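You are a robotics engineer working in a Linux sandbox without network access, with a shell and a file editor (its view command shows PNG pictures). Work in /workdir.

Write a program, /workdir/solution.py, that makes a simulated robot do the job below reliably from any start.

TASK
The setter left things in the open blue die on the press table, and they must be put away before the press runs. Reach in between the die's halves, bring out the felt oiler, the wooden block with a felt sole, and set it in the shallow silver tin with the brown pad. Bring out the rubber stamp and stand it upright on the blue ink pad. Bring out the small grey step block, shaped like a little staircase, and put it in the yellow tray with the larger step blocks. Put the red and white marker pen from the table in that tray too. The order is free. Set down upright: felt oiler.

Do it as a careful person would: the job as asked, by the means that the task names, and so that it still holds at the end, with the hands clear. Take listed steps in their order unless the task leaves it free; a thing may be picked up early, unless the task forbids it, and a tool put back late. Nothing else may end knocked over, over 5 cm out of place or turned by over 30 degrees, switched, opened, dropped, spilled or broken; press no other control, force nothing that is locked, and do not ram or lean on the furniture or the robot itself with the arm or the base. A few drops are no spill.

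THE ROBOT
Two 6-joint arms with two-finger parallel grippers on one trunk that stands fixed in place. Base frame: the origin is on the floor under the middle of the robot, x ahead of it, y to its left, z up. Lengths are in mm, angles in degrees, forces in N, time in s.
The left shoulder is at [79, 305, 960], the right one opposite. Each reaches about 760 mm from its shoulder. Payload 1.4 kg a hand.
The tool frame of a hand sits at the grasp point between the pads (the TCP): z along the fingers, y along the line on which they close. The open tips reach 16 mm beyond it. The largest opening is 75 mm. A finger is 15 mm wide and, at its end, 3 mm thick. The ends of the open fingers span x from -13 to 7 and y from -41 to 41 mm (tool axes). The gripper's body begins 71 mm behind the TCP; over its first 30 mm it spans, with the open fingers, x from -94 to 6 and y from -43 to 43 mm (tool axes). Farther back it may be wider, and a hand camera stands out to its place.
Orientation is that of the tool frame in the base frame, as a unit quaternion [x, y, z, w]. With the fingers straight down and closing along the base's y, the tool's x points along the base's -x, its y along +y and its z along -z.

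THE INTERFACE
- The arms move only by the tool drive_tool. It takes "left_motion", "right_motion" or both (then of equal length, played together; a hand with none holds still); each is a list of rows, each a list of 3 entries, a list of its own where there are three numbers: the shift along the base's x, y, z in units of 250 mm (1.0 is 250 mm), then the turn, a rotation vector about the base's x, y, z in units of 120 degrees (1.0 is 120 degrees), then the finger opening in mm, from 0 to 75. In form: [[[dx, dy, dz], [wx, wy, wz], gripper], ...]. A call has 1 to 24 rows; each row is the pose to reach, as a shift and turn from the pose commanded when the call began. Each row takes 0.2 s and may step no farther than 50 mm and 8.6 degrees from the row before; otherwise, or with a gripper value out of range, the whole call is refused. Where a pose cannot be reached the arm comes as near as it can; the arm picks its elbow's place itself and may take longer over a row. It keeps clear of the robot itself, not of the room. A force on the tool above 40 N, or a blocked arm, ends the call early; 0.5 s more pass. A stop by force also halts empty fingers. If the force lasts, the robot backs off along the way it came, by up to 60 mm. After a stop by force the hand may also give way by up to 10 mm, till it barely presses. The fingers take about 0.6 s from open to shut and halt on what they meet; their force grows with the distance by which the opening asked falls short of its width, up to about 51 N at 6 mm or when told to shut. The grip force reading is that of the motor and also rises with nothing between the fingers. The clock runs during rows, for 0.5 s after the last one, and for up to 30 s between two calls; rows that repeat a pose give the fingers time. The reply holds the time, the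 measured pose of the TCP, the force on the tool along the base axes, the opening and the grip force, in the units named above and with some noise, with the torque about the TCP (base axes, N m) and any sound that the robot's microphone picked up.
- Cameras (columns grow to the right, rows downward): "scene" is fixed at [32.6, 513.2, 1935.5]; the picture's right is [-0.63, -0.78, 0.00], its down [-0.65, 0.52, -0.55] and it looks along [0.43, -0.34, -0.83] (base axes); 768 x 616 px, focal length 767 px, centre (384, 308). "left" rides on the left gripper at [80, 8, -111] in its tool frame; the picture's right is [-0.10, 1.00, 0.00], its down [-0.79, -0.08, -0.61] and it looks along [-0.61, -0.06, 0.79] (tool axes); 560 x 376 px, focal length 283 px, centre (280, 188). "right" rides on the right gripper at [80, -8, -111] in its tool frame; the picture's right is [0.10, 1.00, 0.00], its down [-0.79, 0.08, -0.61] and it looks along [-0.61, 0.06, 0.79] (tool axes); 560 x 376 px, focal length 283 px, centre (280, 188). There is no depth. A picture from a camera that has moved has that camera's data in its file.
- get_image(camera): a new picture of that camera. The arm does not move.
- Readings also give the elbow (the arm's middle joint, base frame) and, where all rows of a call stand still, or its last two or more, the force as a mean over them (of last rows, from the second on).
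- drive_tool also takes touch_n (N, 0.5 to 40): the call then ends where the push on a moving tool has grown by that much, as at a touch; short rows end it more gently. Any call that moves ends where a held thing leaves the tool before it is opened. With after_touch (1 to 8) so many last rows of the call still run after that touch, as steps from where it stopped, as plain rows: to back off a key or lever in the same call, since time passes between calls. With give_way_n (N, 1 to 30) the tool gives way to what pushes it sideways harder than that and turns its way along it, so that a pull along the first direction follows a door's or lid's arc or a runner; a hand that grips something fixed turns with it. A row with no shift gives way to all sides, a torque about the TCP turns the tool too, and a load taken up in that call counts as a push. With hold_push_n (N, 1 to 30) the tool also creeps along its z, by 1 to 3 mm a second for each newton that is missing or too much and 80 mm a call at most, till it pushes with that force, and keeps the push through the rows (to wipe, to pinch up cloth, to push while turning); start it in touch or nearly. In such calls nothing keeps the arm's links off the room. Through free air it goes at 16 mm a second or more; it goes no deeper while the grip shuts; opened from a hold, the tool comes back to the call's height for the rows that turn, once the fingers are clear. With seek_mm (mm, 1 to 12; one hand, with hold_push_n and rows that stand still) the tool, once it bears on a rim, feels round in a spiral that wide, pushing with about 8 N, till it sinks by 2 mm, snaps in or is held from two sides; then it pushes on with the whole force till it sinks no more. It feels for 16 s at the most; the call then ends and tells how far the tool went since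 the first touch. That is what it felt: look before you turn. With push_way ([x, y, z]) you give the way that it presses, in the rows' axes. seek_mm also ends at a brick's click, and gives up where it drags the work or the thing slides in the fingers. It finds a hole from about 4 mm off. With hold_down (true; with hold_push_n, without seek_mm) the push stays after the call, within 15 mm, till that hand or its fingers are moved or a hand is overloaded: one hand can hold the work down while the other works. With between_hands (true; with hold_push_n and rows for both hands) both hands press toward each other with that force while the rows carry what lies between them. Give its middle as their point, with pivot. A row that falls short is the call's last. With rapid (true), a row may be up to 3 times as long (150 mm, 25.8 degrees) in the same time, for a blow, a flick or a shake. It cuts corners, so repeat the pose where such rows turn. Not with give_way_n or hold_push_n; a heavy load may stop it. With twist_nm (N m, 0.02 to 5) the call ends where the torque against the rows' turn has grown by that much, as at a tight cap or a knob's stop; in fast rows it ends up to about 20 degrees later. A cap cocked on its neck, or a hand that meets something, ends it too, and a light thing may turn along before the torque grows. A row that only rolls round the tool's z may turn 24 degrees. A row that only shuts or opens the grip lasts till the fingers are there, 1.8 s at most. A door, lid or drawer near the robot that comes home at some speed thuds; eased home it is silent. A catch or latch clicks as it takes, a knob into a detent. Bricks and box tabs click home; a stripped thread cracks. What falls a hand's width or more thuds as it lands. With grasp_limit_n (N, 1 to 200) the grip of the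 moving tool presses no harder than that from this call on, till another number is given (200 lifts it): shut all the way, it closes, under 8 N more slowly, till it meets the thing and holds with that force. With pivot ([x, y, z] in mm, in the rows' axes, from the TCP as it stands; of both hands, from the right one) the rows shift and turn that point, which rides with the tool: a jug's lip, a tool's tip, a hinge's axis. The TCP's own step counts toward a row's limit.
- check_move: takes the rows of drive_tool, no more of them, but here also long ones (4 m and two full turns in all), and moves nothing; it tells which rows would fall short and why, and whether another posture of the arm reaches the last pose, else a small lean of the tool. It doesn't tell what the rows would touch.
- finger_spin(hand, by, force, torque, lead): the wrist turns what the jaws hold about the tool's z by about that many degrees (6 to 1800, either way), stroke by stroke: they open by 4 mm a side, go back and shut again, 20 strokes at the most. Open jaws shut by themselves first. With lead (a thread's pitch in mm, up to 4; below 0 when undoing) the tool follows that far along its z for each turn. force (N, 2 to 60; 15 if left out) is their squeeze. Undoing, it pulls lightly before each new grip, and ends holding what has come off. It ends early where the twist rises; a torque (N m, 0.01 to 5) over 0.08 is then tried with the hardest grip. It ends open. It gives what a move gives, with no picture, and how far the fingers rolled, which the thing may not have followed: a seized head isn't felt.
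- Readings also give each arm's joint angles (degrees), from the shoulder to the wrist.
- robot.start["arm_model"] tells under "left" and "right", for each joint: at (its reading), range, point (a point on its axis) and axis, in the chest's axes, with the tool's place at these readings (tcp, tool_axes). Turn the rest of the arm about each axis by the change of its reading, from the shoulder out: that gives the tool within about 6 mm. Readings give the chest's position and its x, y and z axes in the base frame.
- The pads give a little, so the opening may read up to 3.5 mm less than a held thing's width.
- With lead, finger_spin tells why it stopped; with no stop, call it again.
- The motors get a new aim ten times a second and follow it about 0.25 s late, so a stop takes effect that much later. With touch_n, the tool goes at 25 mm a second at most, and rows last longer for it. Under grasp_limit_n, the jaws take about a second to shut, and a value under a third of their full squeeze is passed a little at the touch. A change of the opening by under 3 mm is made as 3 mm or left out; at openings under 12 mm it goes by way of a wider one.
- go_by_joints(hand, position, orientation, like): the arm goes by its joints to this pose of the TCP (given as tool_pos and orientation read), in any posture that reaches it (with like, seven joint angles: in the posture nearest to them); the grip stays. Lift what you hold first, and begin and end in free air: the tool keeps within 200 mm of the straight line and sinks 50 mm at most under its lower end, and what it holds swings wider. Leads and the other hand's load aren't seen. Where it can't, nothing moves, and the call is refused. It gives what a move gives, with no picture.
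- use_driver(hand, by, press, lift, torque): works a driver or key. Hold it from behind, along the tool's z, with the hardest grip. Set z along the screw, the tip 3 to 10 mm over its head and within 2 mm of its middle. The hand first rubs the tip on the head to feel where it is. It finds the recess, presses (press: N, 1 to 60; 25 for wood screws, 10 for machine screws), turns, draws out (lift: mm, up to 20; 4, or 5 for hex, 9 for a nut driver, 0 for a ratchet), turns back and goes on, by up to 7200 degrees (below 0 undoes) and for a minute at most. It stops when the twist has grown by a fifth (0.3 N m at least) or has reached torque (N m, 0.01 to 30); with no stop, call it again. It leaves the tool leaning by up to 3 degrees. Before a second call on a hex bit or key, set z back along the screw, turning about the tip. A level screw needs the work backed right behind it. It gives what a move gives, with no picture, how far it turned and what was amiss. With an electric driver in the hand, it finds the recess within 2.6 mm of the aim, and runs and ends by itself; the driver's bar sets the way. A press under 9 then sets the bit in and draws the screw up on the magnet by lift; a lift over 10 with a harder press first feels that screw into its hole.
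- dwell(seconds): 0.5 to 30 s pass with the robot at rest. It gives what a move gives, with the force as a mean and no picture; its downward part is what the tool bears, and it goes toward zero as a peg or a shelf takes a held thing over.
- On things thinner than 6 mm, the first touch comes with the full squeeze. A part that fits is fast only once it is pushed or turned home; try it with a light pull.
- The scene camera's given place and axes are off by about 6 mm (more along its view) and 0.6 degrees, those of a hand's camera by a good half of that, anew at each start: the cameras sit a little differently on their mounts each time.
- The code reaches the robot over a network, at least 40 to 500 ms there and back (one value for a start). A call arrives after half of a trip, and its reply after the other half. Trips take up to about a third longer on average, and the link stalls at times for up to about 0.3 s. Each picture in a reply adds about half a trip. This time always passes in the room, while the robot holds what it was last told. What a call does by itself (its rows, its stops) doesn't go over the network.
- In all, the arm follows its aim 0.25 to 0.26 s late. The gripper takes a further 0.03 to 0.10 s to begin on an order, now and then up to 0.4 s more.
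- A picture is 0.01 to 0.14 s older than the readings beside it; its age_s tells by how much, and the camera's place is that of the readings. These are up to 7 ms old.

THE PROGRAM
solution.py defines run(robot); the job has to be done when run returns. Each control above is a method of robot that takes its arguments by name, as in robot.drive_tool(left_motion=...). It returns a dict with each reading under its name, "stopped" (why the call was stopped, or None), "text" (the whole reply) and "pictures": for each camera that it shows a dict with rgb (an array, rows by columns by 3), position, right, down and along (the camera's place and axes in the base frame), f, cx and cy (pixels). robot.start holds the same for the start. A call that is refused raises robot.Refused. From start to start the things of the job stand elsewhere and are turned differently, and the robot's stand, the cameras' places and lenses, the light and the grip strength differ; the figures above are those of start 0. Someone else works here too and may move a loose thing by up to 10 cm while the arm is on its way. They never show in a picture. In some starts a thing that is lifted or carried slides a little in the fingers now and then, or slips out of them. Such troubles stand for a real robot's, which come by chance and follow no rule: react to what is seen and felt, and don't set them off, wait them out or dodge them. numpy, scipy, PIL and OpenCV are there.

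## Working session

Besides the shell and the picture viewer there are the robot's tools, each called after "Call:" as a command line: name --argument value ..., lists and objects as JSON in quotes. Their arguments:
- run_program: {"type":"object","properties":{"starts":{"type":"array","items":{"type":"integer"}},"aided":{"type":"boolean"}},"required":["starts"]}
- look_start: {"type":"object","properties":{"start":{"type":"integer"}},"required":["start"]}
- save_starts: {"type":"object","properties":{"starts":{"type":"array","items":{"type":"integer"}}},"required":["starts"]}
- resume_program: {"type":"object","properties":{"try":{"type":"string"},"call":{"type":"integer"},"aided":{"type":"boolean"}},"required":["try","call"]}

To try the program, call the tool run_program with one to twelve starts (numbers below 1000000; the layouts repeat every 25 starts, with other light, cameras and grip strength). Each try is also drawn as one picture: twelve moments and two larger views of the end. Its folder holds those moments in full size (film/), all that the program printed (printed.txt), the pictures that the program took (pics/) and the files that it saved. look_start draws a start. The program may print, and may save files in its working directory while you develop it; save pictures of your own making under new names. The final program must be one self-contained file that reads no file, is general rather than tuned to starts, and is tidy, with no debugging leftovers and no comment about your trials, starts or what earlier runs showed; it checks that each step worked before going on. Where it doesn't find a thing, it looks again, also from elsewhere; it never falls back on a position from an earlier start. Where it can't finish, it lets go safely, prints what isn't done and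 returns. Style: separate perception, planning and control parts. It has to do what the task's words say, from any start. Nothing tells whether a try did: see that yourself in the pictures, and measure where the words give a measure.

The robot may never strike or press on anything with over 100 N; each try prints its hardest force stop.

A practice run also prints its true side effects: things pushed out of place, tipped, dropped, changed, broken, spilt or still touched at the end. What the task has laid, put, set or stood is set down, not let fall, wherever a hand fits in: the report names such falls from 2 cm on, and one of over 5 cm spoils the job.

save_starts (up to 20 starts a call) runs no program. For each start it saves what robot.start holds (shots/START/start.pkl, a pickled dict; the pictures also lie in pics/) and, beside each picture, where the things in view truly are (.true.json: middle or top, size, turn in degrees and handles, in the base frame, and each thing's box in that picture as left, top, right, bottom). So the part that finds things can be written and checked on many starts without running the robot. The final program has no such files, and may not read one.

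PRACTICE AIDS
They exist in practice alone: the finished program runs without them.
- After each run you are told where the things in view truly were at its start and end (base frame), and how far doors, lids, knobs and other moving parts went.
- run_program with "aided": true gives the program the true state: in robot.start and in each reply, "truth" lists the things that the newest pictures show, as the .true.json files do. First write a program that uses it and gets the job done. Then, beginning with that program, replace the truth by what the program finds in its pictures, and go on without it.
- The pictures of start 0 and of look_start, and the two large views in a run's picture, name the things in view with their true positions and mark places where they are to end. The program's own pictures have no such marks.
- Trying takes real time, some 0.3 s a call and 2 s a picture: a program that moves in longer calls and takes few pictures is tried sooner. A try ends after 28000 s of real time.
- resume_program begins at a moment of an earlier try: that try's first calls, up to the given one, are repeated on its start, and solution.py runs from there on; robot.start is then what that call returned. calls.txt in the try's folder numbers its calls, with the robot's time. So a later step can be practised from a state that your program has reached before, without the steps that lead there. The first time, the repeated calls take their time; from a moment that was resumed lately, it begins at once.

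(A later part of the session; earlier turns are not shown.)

```bash
cd /workdir; ls; wc -l src/*; cat dev/mk.sh; cat dev/debug.py
```

```text
dev
m0.png
m1.png
m2.png
m3.png
pics
runs
shots
solution.py
src
start0
tab.py
    11 src/00_head.py
   256 src/10_geometry.py
   227 src/20_models.py
    76 src/30_kinematics.py
   342 src/40_perception.py
   190 src/45_search.py
   277 src/47_eyes.py
   318 src/50_planning.py
   178 src/60_control.py
   358 src/70_task.py
  2233 total
#!/bin/bash
cd /workdir; cat src/[0-9]*.py dev/debug.py > solution.py; python -c "import ast;ast.parse(open('solution.py').read())"

import pickle, time, traceback
np.set_printoptions(precision=1, suppress=True, linewidth=200)
_S = dict(t=0, truth={}, n=0, views=[], c0=time.process_time())
_NAMES = {"yellow tray": "parts tray", "oil tin": "oil pad tin"}
_LIMIT = 2700
_LOG = open("log.txt", "w")
def log(*a):
    print(f"[{_S['n']} {_S['t']:.0f}s]", *a, file=_LOG, flush=True)
    if str(a[0]).startswith(("RESULT", "cpu")): print(*a)
def record(arm, reply, rows):
    _S["t"] = reply["time_s"]
    extra = ""
    if arm.held and _true(arm.held.shape):
        c = _true(arm.held.shape); extra = f"held {arm.pose.inward(c[0]) - arm.held.middle} z {c[0][2]} {c[1:]}"
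    log("    d", arm.side[0], rows, arm.pose.p, round(np.degrees(np.arccos(-arm.pose.R[2, 2]))), "F", arm.force, "gap", arm.gap, extra)
    if reply["stopped"] or reply.get("sound") or "out of reach" in reply["text"]:
        log("  !", reply["stopped"], reply.get("sound"), [l for l in reply["text"].split("\n") if "reach" in l])
def _true(kind):
    return _S["truth"].get(_NAMES.get(kind.name, kind.name))
def note(what, arm, kind, tool):
    log(" ", what, kind.name, "tool", arm.pose.p, "true", _true(kind), "force", arm.force)
def trace(picture, room, arm, registered, seen):
    log("  view", arm.side, registered, "err", arm.error, [(k.name.split()[-1], (room.things[k].middle - _true(k)[0]).round().tolist() if _true(k) else room.things[k].middle.round().tolist()) for k in seen])
    _S["views"].append(dict(n=_S["n"], side=arm.side, camera=(np.array(picture.camera.p), np.array(picture.camera.R)), gap=arm.gap,
        mount=(np.array(arm.mount.p), np.array(arm.mount.R)), truth=dict(_S["truth"]), seen=[k.name for k in seen],
        held=arm.held and (arm.held.shape.name, np.array(arm.held.pose.p), np.array(arm.held.pose.R)),
        bodies=[(b.shape.name, np.array(b.pose.p), np.array(b.pose.R)) for b in room.bodies()]))
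class _Spy:
    def __init__(s, r): s.r = r; s.start = r.start; s.Refused = r.Refused
    def __getattr__(s, name):
        def call(**kw):
            reply = getattr(s.r, name)(**kw); _S["n"] += 1
            for t in reply.get("truth") or []:
                if "centre" in t: _S["truth"][t["name"]] = (np.array(t["centre"]), t.get("yaw"), t.get("tilt"))
            return reply
        return call
_run = run
class _Late(BaseException): pass
def _alarm(*a): raise _Late()
def run(robot):
    import os, signal, threading
    w = threading.Timer(_LIMIT + 60, os._exit, [3]); w.daemon = True; w.start()
    try: signal.signal(signal.SIGALRM, _alarm); signal.alarm(_LIMIT)
    except Exception as e: print("no alarm", e)
    t0 = time.time()
    try: _run(_Spy(robot))
    except (Exception, _Late): print(traceback.format_exc()[-1500:])
    signal.alarm(0); w.cancel()
    log("cpu", time.process_time() - _S["c0"], "real", time.time() - t0)
    pickle.dump(_S["views"], open("views.pkl", "wb"))
```

```bash
cd /workdir; cat src/00_head.py src/10_geometry.py src/20_models.py src/30_kinematics.py
```

```text
import contextlib
import heapq
import itertools
from collections import namedtuple

import cv2
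import numpy as np
from scipy.linalg import block_diag
from scipy.spatial import ConvexHull
from scipy.spatial.transform import Rotation

# ----------------------------------------------------------------------------
# Geometry: poses, convex solids and the bodies made of them (mm, degrees)
# ----------------------------------------------------------------------------

AHEAD, LEFT, UP = np.eye(3)
LAYERS = ("edge cosine", "edge sine", "tan", "yellow", "red", "blue", "teal",
          "grey", "white", "black", "busy", "plain")


def turn(vector):
    """The rotation matrix of a rotation vector."""
    return cv2.Rodrigues(np.radians(np.asarray(vector, float)))[0]


def turn_vector(matrix):
    """The rotation vector of a rotation matrix."""
    return np.degrees(Rotation.from_matrix(np.array(matrix)).as_rotvec())


def turns(axis, angles):
    """The rotation matrices for many angles about one axis."""
    cross = np.cross(np.eye(3), axis)
    angles = np.radians(angles)[..., None, None]
    return np.eye(3) + np.sin(angles) * cross + (1 - np.cos(angles)) * (cross @ cross)


def angle_about(axis, start, end):
    """The turn about the axis that brings the direction start to end."""
    flat = (start * end).sum(-1) - (start @ axis) * (end @ axis)
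    return np.degrees(np.arctan2(np.cross(start, end) @ axis, flat))


def rotated(matrices, vectors):
    return (matrices @ vectors[..., None])[..., 0]


def about_z(angle):
    return turns(UP, angle)


def unit(vector):
    return vector / np.maximum(np.linalg.norm(vector, axis=-1, keepdims=True), 1e-9)


def heading(vector):
    return float(np.degrees(np.arctan2(vector[1], vector[0])))


def wrapped(angle, period=360.0):
    return (angle + period / 2) % period - period / 2


def ramp(value, low, high):
    return np.clip((value - low) / (high - low), 0, 1)


def grid(*axes):
    """All combinations of the given values, one in each row."""
    return np.stack(np.meshgrid(*axes, indexing="ij"), -1).reshape(-1, len(axes)).astype(float)


class Pose:
    """A place p and an orientation R, or whole arrays of them."""

    def __init__(self, p=(0, 0, 0), R=np.eye(3)):
        p, R = np.asarray(p, float), np.asarray(R, float)
        many = np.broadcast_shapes(p.shape[:-1], R.shape[:-2])
        self.p, self.R = np.broadcast_to(p, many + (3,)), np.broadcast_to(R, many + (3, 3))

    @staticmethod
    def joined(poses):
        return Pose(np.vstack([pose.p.reshape(-1, 3) for pose in poses]),
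                    np.vstack([pose.R.reshape(-1, 3, 3) for pose in poses]))

    def __len__(self):
        return len(self.p)

    def __getitem__(self, index):
        return Pose(self.p[index], self.R[index])

    def __matmul__(self, other):
        return Pose(self.p + rotated(self.R, other.p), self.R @ other.R)

    def inverse(self):
        back = self.R.swapaxes(-1, -2)
        return Pose(-rotated(back, self.p), back)

    def outward(self, points):
        points = np.asarray(points, float)
        if points.ndim == 1:
            return rotated(self.R, points) + self.p
        return points @ self.R.swapaxes(-1, -2) + self.p[..., None, :]

    def inward(self, points):
        return (np.asarray(points, float) - self.p) @ self.R

    def shifted(self, shift):
        return Pose(self.p + shift, self.R)

    def offset(self, other):
        """The shift and the turn that lead from this pose to the other."""
        return other.p - self.p, turn_vector(other.R @ self.R.T)

    def apart(self, other):
        """The distance and the angle between this pose and the other."""
        return tuple(np.linalg.norm(part, axis=-1) for part in self.offset(other))


class Solid:
    """A convex part with the name of its paint (None: it is not looked for)."""

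    def __init__(self, points, paint=None, creases=False):
        points = np.asarray(points, float)
        hull = ConvexHull(points)
        self.points, self.paint, self.creases = points[hull.vertices], paint, creases
        self.low, self.high = points.min(0), points.max(0)
        self.middle = (self.low + self.high) / 2
        self.radius = np.linalg.norm(self.points - self.middle, axis=1).max()
        planes = np.unique(hull.equations.round(5) + 0.0, axis=0).astype(np.float32)
        self.normals, self.offsets = planes[:, :3].copy(), planes[:, 3:].copy()
        ends, sides = [], []
        for face, (corners, neighbours) in enumerate(zip(hull.simplices, hull.neighbors)):
            for k, other in enumerate(neighbours):
                pair = hull.equations[[face, other], :3]
                if other > face and pair[0] @ pair[1] < 0.9999:
                    ends.append(points[np.delete(corners, k)])
                    sides.append(pair)
        self.edge_ends, self.edge_sides = np.array(ends), np.array(sides)

    def distance(self, points):
        """A lower bound of each point's distance from the solid; below 0 inside it."""
        return (self.normals @ points.T + self.offsets).max(0)

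    def entry(self, eye, points, swell=0.0):
        """The share of the way from the eye to each point at which the solid is met."""
        start = self.normals @ eye[:, None] + self.offsets - swell
        rate = self.normals @ (points - eye).T
        rate[np.abs(rate) < 1e-9] = 1e-9
        share = -start / rate
        enter = np.where(rate < 0, share, 0.0).max(0).clip(0)
        leave = np.where(rate > 0, share, np.inf).min(0)
        return np.where(enter < leave, enter, np.inf)


def box(x, y, z, paint=None, bevel=0.0, creases=False):
    """A box between the given limits, with rounded edges if bevel is given."""
    low, high = np.sort(np.array([x, y, z], float), axis=1).T
    signs = grid((-1, 1), (-1, 1), (-1, 1))
    corners = (low + high) / 2 + signs * ((high - low) / 2 - bevel)
    if bevel:
        ways = unit(grid((0, 1), (0, 1), (0, 1))[1:])
        corners = (corners[:, None] + bevel * signs[:, None] * ways).reshape(-1, 3)
    return Solid(corners, paint, creases)


def lathe(profile, paint=None, at=(0, 0, 0), axis=2, sides=16):
    """A solid of revolution from (place along the axis, radius) pairs."""
    angles = np.arange(sides) * 2 * np.pi / sides
    points = np.array([(r * np.cos(a), r * np.sin(a), h) for h, r in profile for a in angles])
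    return Solid(np.roll(points, (axis + 1) % 3, axis=1) + at, paint)


def walls(foot, top, height, thickness, paint, corner):
    """The walls and corner posts of an open box; foot and top are its outer half sizes."""
    spans = np.c_[np.subtract(foot, corner + 1), np.add(top, 1)]
    solids = [box(x * spans[0], y * spans[1], np.add(height, (-1, 1))) for x, y in grid((-1, 1), (-1, 1))]
    for axis, sign in itertools.product((0, 1), (-1, 1)):
        points = []
        for half, z in ((foot, height[0]), (top, height[1])):
            for inset, end in itertools.product((0, thickness), (-1, 1)):
                point = [0, 0, z]
                point[axis] = sign * (half[axis] - inset)
                point[1 - axis] = end * (half[1 - axis] - corner)
                points.append(point)
        solids.append(Solid(points, paint))
    return solids


class Shape:
    """A rigid set of solids, with points spread along the edges of the painted ones."""

    def __init__(self, name, solids, spacing=2.0):
        self.name, self.solids = name, solids
        self.corners = np.vstack([solid.points for solid in solids])
        self.middle = (self.corners.min(0) + self.corners.max(0)) / 2
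        self.radius = np.linalg.norm(self.corners - self.middle, axis=1).max()
        marks = []
        for solid in (solid for solid in solids if solid.paint):
            for (start, end), sides in zip(solid.edge_ends, solid.edge_sides):
                count = max(1, round(np.linalg.norm(end - start) / spacing))
                marks += [(start + (k + 0.5) / count * (end - start), unit(end - start), sides,
                           solid.middle, LAYERS.index(solid.paint), solid.creases) for k in range(count)]
        if marks:
            columns = [np.array(column) for column in zip(*marks)]
            self.points, self.tangents, self.sides, self.cores, self.layers, self.creases = columns
            self.seams = self._find_seams()

    def _find_seams(self):
        """Which points of edges lie where two solids meet flush; they keep their outer side only."""
        def inside(first, second):
            probes = self.points + first * self.sides[:, 0] + second * self.sides[:, 1]
            return np.any([solid.distance(probes) < 0 for solid in self.solids], axis=0)

        seams = self.creases & (inside(0.4, -0.4) | inside(-0.4, 0.4)) & ~inside(0.4, 0.4)
        self.sides[seams] = self.sides[seams, inside(0.4, -0.4)[seams].astype(int)][:, None]
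        return seams


class Body:
    """A shape at a pose."""

    def __init__(self, shape, pose):
        self.shape, self.pose = shape, pose

    @property
    def middle(self):
        return self.pose.outward(self.shape.middle)

    @property
    def corners(self):
        return self.pose.outward(self.shape.corners)

    @property
    def cores(self):
        return self.pose.outward([solid.middle for solid in self.shape.solids])

    def distance(self, points, beyond=60.0):
        """How far each point is from the body, up to the given limit."""
        def box_distance(low, high):
            return np.maximum(np.float32(low)[:, None] - local, local - np.float32(high)[:, None]).max(0)

        gaps = np.full(len(points), beyond, np.float32)
        local = np.float32(self.pose.R.T) @ np.float32(points).T - np.float32(self.pose.p @ self.pose.R)[:, None]
        near = np.flatnonzero(box_distance(self.shape.corners.min(0), self.shape.corners.max(0)) < beyond)
        if len(near):
            local, least = np.take(local, near, axis=1), gaps[near]
            low, high = local.min(1) - beyond, local.max(1) + beyond
            for solid in self.shape.solids:
                if (solid.low < high).all() and (solid.high > low).all():
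                    close = np.flatnonzero(box_distance(solid.low, solid.high) < least)
                    least[close] = np.minimum(least[close], solid.distance(np.take(local, close, axis=1).T))
            gaps[near] = least
        return gaps

    def entry(self, eye, points, swell=0.0):
        """The share of the way from the eye to each point at which the body is met."""
        eye, points = self.pose.inward(eye), self.pose.inward(points)
        ways = unit(points - eye)
        shares = np.full(len(points), np.inf)
        for solid in self.shape.solids:
            offset = solid.middle - eye
            near = offset @ offset - (ways @ offset) ** 2 < (solid.radius + 2 * abs(swell)) ** 2
            if near.any():
                shares[near] = np.minimum(shares[near], solid.entry(eye, points[near], swell))
        return shares


# ----------------------------------------------------------------------------
# Models: the shapes of the press, the loose things and the hand
# ----------------------------------------------------------------------------

TABLE_HEIGHT = 900.0
TABLE_EDGE = -303.0
DIE_HEIGHT = 210.0
SLOTS = (-780, -592, -404, -214, 152, 340, 528, 716)
SLOT_WIDTH = 28.0
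FULL_OPENING = 75.0


def press_shape():
    """The press; its origin is on the table, under the front face of the die."""
    solids = [
        box((TABLE_EDGE, 700), (-1100, 1100), (-600, 0)),
        box((TABLE_EDGE, TABLE_EDGE + 0.5), (-800, 800), (-0.5, 0), "plain"),
        box((TABLE_EDGE - 35, TABLE_EDGE), (-1100, 1100), (-600, -60)),
        box((-12, 480), (-360, 300), (0, 20)),
        box((5, 455), (-178, 210), (20, 120)),
        box((0, 460), (-250, 250), (120, 159), "teal", creases=True),
        box((55.5, 405), (-183, 183), (159, DIE_HEIGHT), "plain", creases=True),
        box((108, 356), (-64, 64), (388, 447.5), "plain", creases=True),
        box((0, 460), (-250, 250), (448, 486), "teal", creases=True),
        box((-72, 600), (-600, 600), (486, 1000)),
        box((-5, 60), (280, 465), (0, 75)),
    ]
    solids += [box((TABLE_EDGE + 2, -15), (y - SLOT_WIDTH / 2, y + SLOT_WIDTH / 2), (-1, 0.2),
                   "black") for y in SLOTS]
    for side in (-1, 1):
        solids += [
            box((5, 56), (side * 67, side * 140), (159, 208.3), "teal", creases=True),
            box((108, 356), (side * 64, side * 130.5), (388, 447.5), "teal", creases=True),
            lathe([(159, 26), (197, 26), (208, 17)], "plain", (34.5, side * 207.5, 0)),
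            lathe([(349, 16.4), (400, 16.4), (448, 14)], "plain", (35, side * 207.5, 0)),
            lathe([(349, 15), (400, 15), (448, 13)], "plain", (425, side * 207.5, 0)),
            box((81, 92), (side * 143, side * 153), (210, 220)),
        ]
    return Shape("press", solids, spacing=4.0)


def stand_shape():
    """The robot's own base plate and its camera pole."""
    return Shape("stand", [box((-120, 150), (-430, 430), (800, 893)),
                           box((-160, 10), (-50, 50), (893, 1600))])


def hand_shape(gap, mirror):
    """What the hand's camera sees of its gripper; mirror is 1 on the left, -1 on the right."""
    solids = [box((-94, 6), (-46, 46), (-101, -70)),
              box((-4, 6), (mirror * (gap / 2 - 36), mirror * (gap / 2 + 24)), (-72, -63))]
    tip = [(6, 0, 16), (6, 2, 15), (-1, 0, 16), (-1, 2, 15)]
    knee = [(9, 0, -12), (6, 8, -12), (-21, 0, -12), (-21, 8, -12)]
    root = [(15, 0, -66), (6, 25, -50), (6, 25, -66), (-58, 0, -66), (-58, 25, -66)]
    solids += [Solid((np.array(part) + (0, gap / 2, 0)) * (1, side, 1))
               for side in (-1, 1) for part in (tip + knee, knee + root)]
    return Shape("hand", solids)


# the edges of the open left gripper that its camera sees
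FINGER_LINES = np.array([
    [(-3.6, -36.5, 11.7), (-44.2, -36.5, -46.0)], [(-4.6, 36.3, 12.6), (-40.2, 37.5, -31.1)],
    [(6.5, -40.0, 14.4), (5.2, -46.1, -12.4)], [(5.6, 40.1, 13.8), (5.6, 44.1, -8.9)],
    [(5.3, -46.9, -14.3), (5.8, -61.0, -49.0)], [(5.4, 45.1, -12.4), (5.9, 58.3, -45.0)],
    [(5.1, -37.7, 9.5), (5.2, -42.4, -60.4)], [(5.3, 38.9, 9.6), (5.4, 40.9, -60.4)],
    [(5.6, -63.0, -61.2), (-12.0, -59.8, -67.7)], [(5.8, 6.5, -63.5), (5.5, 26.3, -63.3)],
])


def hand_balls(gap):
    """Balls (x, y, z, radius) that fill the hand and its camera, in the tool frame."""
    rows = ((14, 2, -3), (5, 2.5, -12), (-5, 3.5, -24), (-17, 5, -38),
            (-30, 7, -52), (-44, 10, -70), (-59, 12, -82))
    balls = [(x, side * (gap / 2 + r), z, r) for z, r, far in rows for side in (-1, 1)
             for x in np.linspace(7 - r, far, 2 + int(-far / 22))]
    balls += [(x, y, -90, 21) for x in (-14, -44, -74) for y in (-26, 0, 26)]
    balls += [(-44, 0, z, 31) for z in (-125, -165)]
    balls += [(x, 0, -120, 12) for x in (0, 20, 40, 60)]
    return np.array(balls + [(88, side * 8, -122, 22) for side in (-1, 1)], float)


def stairs(length, height, paint):
    tread, rise = length / 6, height / 5
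    return [box((k * tread - length / 2, length / 2), (-16, 16), (k * rise, (k + 1) * rise),
                paint, creases=True) for k in range(5)]


def pinches(point, axis, step=5.0):
    """Tool poses at a point that close along the axis, from all the way round."""
    axis = unit(np.array(axis, float))
    ahead = unit(np.cross(axis, np.cross(-UP if abs(axis[2]) < 1 else AHEAD, axis)))
    first = np.array([np.c_[np.cross(way, ahead), way, ahead] for way in (axis, -axis)])
    return Pose.joined([Pose(point, turns(axis, np.arange(0, 360, step)) @ R) for R in first])


def side_pinches(point, axis):
    """Finely graded, shallow grips from the side, for a thing at the end of the arm's reach."""
    poses = pinches(point, axis, 2.5)
    return poses[np.abs(poses.R[:, 2, 2]) < 0.2] @ Pose((0, 0, -5))


def low_pinches(along, lean, radius, opening):
    """Grips across a rod that lies along x, with the lower fingertip just on the table."""
    poses = pinches((along, 0, radius), turns(AHEAD, lean)[1])
    poses = poses[poses.R[:, 2, 2] < -0.75]
    tips = hand_balls(opening)[:8]
    sunk = (tips[:, 3] - poses.outward(tips[:, :3])[..., 2]).max(1) + 1
    return poses.shifted((sunk / poses.R[:, 2, 2])[:, None] * poses.R[..., 2])


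# Grips in a thing's frame: where the open tool goes, where it is once the thing has settled
# between the fingers, the width there, a cost, and how far the fingers are open.
Grips = namedtuple("Grips", "poses holds widths costs opening")


def chosen_grips(grips, chosen):
    return Grips(*[column[chosen] for column in grips[:-1]], grips.opening)


def grip_table(opening, sets, tilts=(0,), yaws=(0,), backs=(0,)):
    """Grips from sets of (tool poses, width, cost), each also askew and shallower by the given amounts."""
    poses = Pose.joined([each[0] for each in sets])[:, None]
    widths, costs = (np.concatenate([[each[k]] * len(each[0]) for each in sets]) for k in (1, 2))
    tilt, yaw, back = grid(tilts, yaws, backs).T
    retreat = Pose(-back[:, None] * UP)
    return Grips(Pose.joined([poses @ Pose(R=turns(AHEAD, tilt) @ about_z(yaw)) @ retreat]),
                 Pose.joined([poses @ retreat]), widths.repeat(len(back)),
                 np.add.outer(costs, (np.abs(tilt) + np.abs(yaw)) / 4 + back / 2).ravel(), opening)


class Kind(Shape):
    """A loose thing: its shape, the ways it can lie and the ways it can be gripped.

    key is the paint, if any, that gives its first solid away. soles are the directions that
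    can point down, each with the turn after which the thing looks the same again.
    grips holds the usual ones, then those for a thing that lies in a tight place.
    """

    def __init__(self, name, solids, key, soles, grips=(), squeeze=40.0):
        super().__init__(name, solids)
        self.key, self.squeeze = key, squeeze
        self.rests = [(self.resting_on(sole), period) for sole, period in soles]
        skin = np.vstack([self.corners, self.points])
        self.skin = skin[np.unique(skin // 9, axis=0, return_index=True)[1]]
        self.grips = [chosen_grips(table, self._fitting(table)) for table in grips]

    def _fitting(self, grips):
        """Which grips keep the open hand clear of the thing itself."""
        balls = hand_balls(grips.opening)
        gaps = Body(self, Pose()).distance(grips.poses.outward(balls[:, :3]).reshape(-1, 3))
        return (gaps.reshape(len(grips.poses), -1) - balls[:, 3]).min(1) > 3

    def resting_on(self, sole):
        """The pose in which the thing lies on the origin with that direction down."""
        sole = unit(np.array(sole, float))
        axis = unit(np.cross(sole, -UP)) if abs(sole[2]) < 1 else AHEAD
        R = turns(axis, np.degrees(np.arccos(-sole[2])))
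        return Pose([*-(R @ self.middle)[:2], -(self.corners @ R[2]).min()], R)


DOWN = (0, 0, -1)
PRESS = press_shape()
STAND = Body(stand_shape(), Pose())
ASKEW = {"tilts": (-15, 0, 15), "yaws": (-20, 0, 20), "backs": (0, 6)}
OILER = Kind(
    "felt oiler",
    [box((-30, 30), (-22.5, 22.5), (0, 18.3), "tan", 3),
     box((-30, 30), (-22.5, 22.5), (18.3, 46), "tan", 4)],
    "tan", [(DOWN, 180), ((0, 1, 0), 360), ((1, 0, 0), 360), ((0, 0, 1), 180)],
    [grip_table(FULL_OPENING, [(pinches((0, 0, 23), UP), 46, 4)] + [
        grip for axis, width, cost in ((AHEAD, 60, 2), (LEFT, 45, 0)) for grip in (
            (pinches((0, 0, 30), axis), width, cost), (side_pinches((0, 0, 33), axis), width, cost + 2))]),
     grip_table(72, [(pinches((0, 0, 23), axis, 10), width, 0)
                     for axis, width in ((AHEAD, 60), (LEFT, 45), (UP, 46))], **ASKEW)])
STAMP = Kind(
    "rubber stamp",
    [lathe([(32, 6), (55, 15.4), (62, 16.5), (68, 15.3), (74, 10.5), (77.5, 3)], "tan"),
     lathe([(12, 8.6), (42, 7.2)], "tan"),
     box((-30.5, 30.5), (-15.5, 15.5), (4, 16), "tan", creases=True),
     box((-29, 29), (-14, 14), (0, 6), "plain")],
    "tan", [(DOWN, 180), ((0, 1, 0), 360), ((1, 0, 0.31), 360)],
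    [grip_table(68, [(pinches((0, 0, 58), about_z(angle)[0]), 32, 0) for angle in range(0, 180, 15)]
                + [(side_pinches((0, 0, 61), about_z(angle)[0]), 32, 2) for angle in range(0, 180, 5)]),
     grip_table(50, [(pinches((0, 0, 59), about_z(angle)[0], 10), 32, 0) for angle in range(0, 180, 10)],
                backs=(0, 3, 6))])
BLOCK = Kind(
    "small step block", stairs(51, 34, "plain"), None,
    [(DOWN, 360), ((0, 1, 0), 360), ((0, -1, 0), 360), ((1, 0, 0), 360), ((-0.8, 0, 1), 360)],
    [grip_table(70, [(pinches((8.5, across, 24), AHEAD, 3), 34, 3 + abs(across) / 3) for across in (-7, 0, 7)]
                + [(pinches((16, across, 17), UP), 34, abs(across) / 3) for across in (-5, 0, 5)]
                + [(pinches((8, 0, 18), LEFT), 32, 0)]),
     grip_table(62, [(pinches(point, axis, 10), width, 0) for across in (-7, 0, 7)
                     for point, axis, width in (((6, across, 22), AHEAD, 38), ((16, across, 17), UP, 34))]
                + [(pinches((along, 0, height), LEFT, 10), 32, 0)
                   for along, height in ((8, 18), (14, 24), (0, 9), (16, 10))], **ASKEW)],
    squeeze=200.0)
PEN = Kind(
    "marker pen",
    [lathe([(20, 10), (64, 10), (67.5, 8)], "red", (0, 0, 9), axis=0),
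     lathe([(-60, 9), (20, 9)], "white", (0, 0, 9), axis=0),
     lathe([(-67.5, 8.5), (-60, 8.5)], "red", (0, 0, 9), axis=0)],
    "red", [(DOWN, 360)],
    [grip_table(opening, [(low_pinches(along, lean, 9, opening), 18, (lean / 10) ** 2 + abs(along) / 10)
                          for lean in range(-most, most + 1, 5) for along in range(-most, most + 1, 15)])
     for opening, most in ((38, 30), (30, 45))],
    squeeze=30.0)
TIN = Kind(
    "oil tin",
    [box((-56.4, 56.4), (-40.8, 40.8), (0, 10.5), "tan"),
     *walls((60, 45), (60, 45), (0, 16), 2, "plain", 8)],
    "tan", [(DOWN, 180)])
INK_PAD = Kind(
    "ink pad",
    [box((-48, 48), (-29, 29), (13, 14), "blue"),
     box((-55, 55), (-36, 36), (0, 13), "plain"),
     box((-55, 55), (37, 108), (0, 9), "plain")],
    "blue", [(DOWN, 360)])
TRAY = Kind(
    "yellow tray",
    [box((-76, 76), (-106, 106), (0, 4)),
     *walls((77, 107), (80, 110), (0, 75), 4, "yellow", 10)],
    "yellow", [(DOWN, 180)])
LARGE_BLOCK = Kind("large step block", stairs(60, 40, "grey"), "grey", [(DOWN, 360)])
CARRIED = (BLOCK, PEN, OILER, STAMP)
LOOSE = (TRAY, INK_PAD, TIN, PEN, OILER, STAMP, BLOCK)


# ----------------------------------------------------------------------------
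# Kinematics of one arm
# ----------------------------------------------------------------------------

JOINTS = [0, 1, 3, 4, 5, 6]


class Linkage:
    """An arm with an upright first joint, three parallel ones and a two-joint wrist."""

    def __init__(self, model, chest):
        self.zero = np.array(model["at"])[JOINTS]
        self.low, self.high = np.array(model["range"])[JOINTS].T
        self.points = chest.outward(np.array(model["point"])[JOINTS])
        self.axes = unit(np.array(model["axis"])[JOINTS] @ chest.R.T)
        tool_axes = Rotation.from_matrix(np.array(model["tool_axes"]).T).as_matrix()
        self.tool = chest @ Pose(model["tcp"], tool_axes)
        self.wrist = self.points[4] + self.axes[4] * ((self.points[5] - self.points[4]) @ self.axes[4])

    def links(self, joints):
        """How each link has moved from where it is at the model's readings."""
        motions, motion = [], Pose()
        for k, (point, axis) in enumerate(zip(self.points, self.axes)):
            R = turns(axis, joints[..., k] - self.zero[k])
            motion = motion @ Pose(point - R @ point, R)
            motions.append(motion)
        return motions

    def forward(self, joints):
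        return self.links(joints)[-1] @ self.tool

    def balls(self, joints, hand):
        """The middles and radii of balls that fill the arm, with those of its hand."""
        _, shoulder, elbow, knuckle, motor, _ = self.points
        parts = [(1, np.linspace(shoulder, elbow, 6), 42), (2, np.linspace(elbow, knuckle, 6), 42),
                 (3, [motor + k * unit(motor - self.wrist) for k in (8, 40)], 35),
                 (5, self.tool.outward(hand[:, :3]), hand[:, 3])]
        links = self.links(joints)
        return (np.concatenate([links[k].outward(middles) for k, middles, _ in parts], axis=-2),
                np.concatenate([np.broadcast_to(radii, len(middles)) for _, middles, radii in parts]))

    def twists(self, joints, point):
        """The shift of a point of the tool, and its turn, for a degree of each joint."""
        links = self.links(joints)
        axes = np.array([link.R @ axis for link, axis in zip(links, self.axes)])
        origins = np.array([link.outward(origin) for link, origin in zip(links, self.points)])
        return np.c_[np.radians(np.cross(axes, point - origins)), axes]

    def inverse(self, poses):
        """The joint angles for tool poses, elbow up; NaN where they are out of reach."""
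        base, shoulder, elbow, knuckle = self.points[:4]
        upright, hinge, _, _, swing, roll = self.axes
        motion = poses @ self.tool.inverse()
        wrist = motion.outward(self.wrist) - base
        first = angle_about(upright, self.wrist - base, wrist)
        undo = turns(upright, -first)
        R, wrist = undo @ motion.R, rotated(undo, wrist) + base

        along, across = hinge @ roll, hinge @ np.cross(swing, roll)
        aside = (R @ roll) @ hinge / np.hypot(along, across)
        fifth = np.degrees(np.arcsin(aside.clip(-1, 1)) * np.sign(across) - np.arctan(along / across))
        pitch = angle_about(hinge, turns(swing, fifth) @ roll, R @ roll)
        sixth = angle_about(roll, hinge @ R, turns(swing, -fifth) @ hinge)

        span = wrist - turns(hinge, pitch) @ (self.wrist - knuckle) - shoulder
        upper, fore = elbow - shoulder, knuckle - elbow
        cosine = ((span ** 2).sum(-1) - upper @ upper - fore @ fore) / (
            2 * np.linalg.norm(upper) * np.linalg.norm(fore))
        bend = np.degrees(np.arccos(np.where(np.abs(cosine) < 1, cosine, np.nan)))
        third = bend - angle_about(hinge, upper, fore)
        second = angle_about(hinge, upper + turns(hinge, third) @ fore, span)
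        change = np.stack([first, second, third, pitch - second - third, fifth, sixth], -1)
        middle = (self.low + self.high) / 2
        return middle + wrapped(self.zero + change - middle)
```

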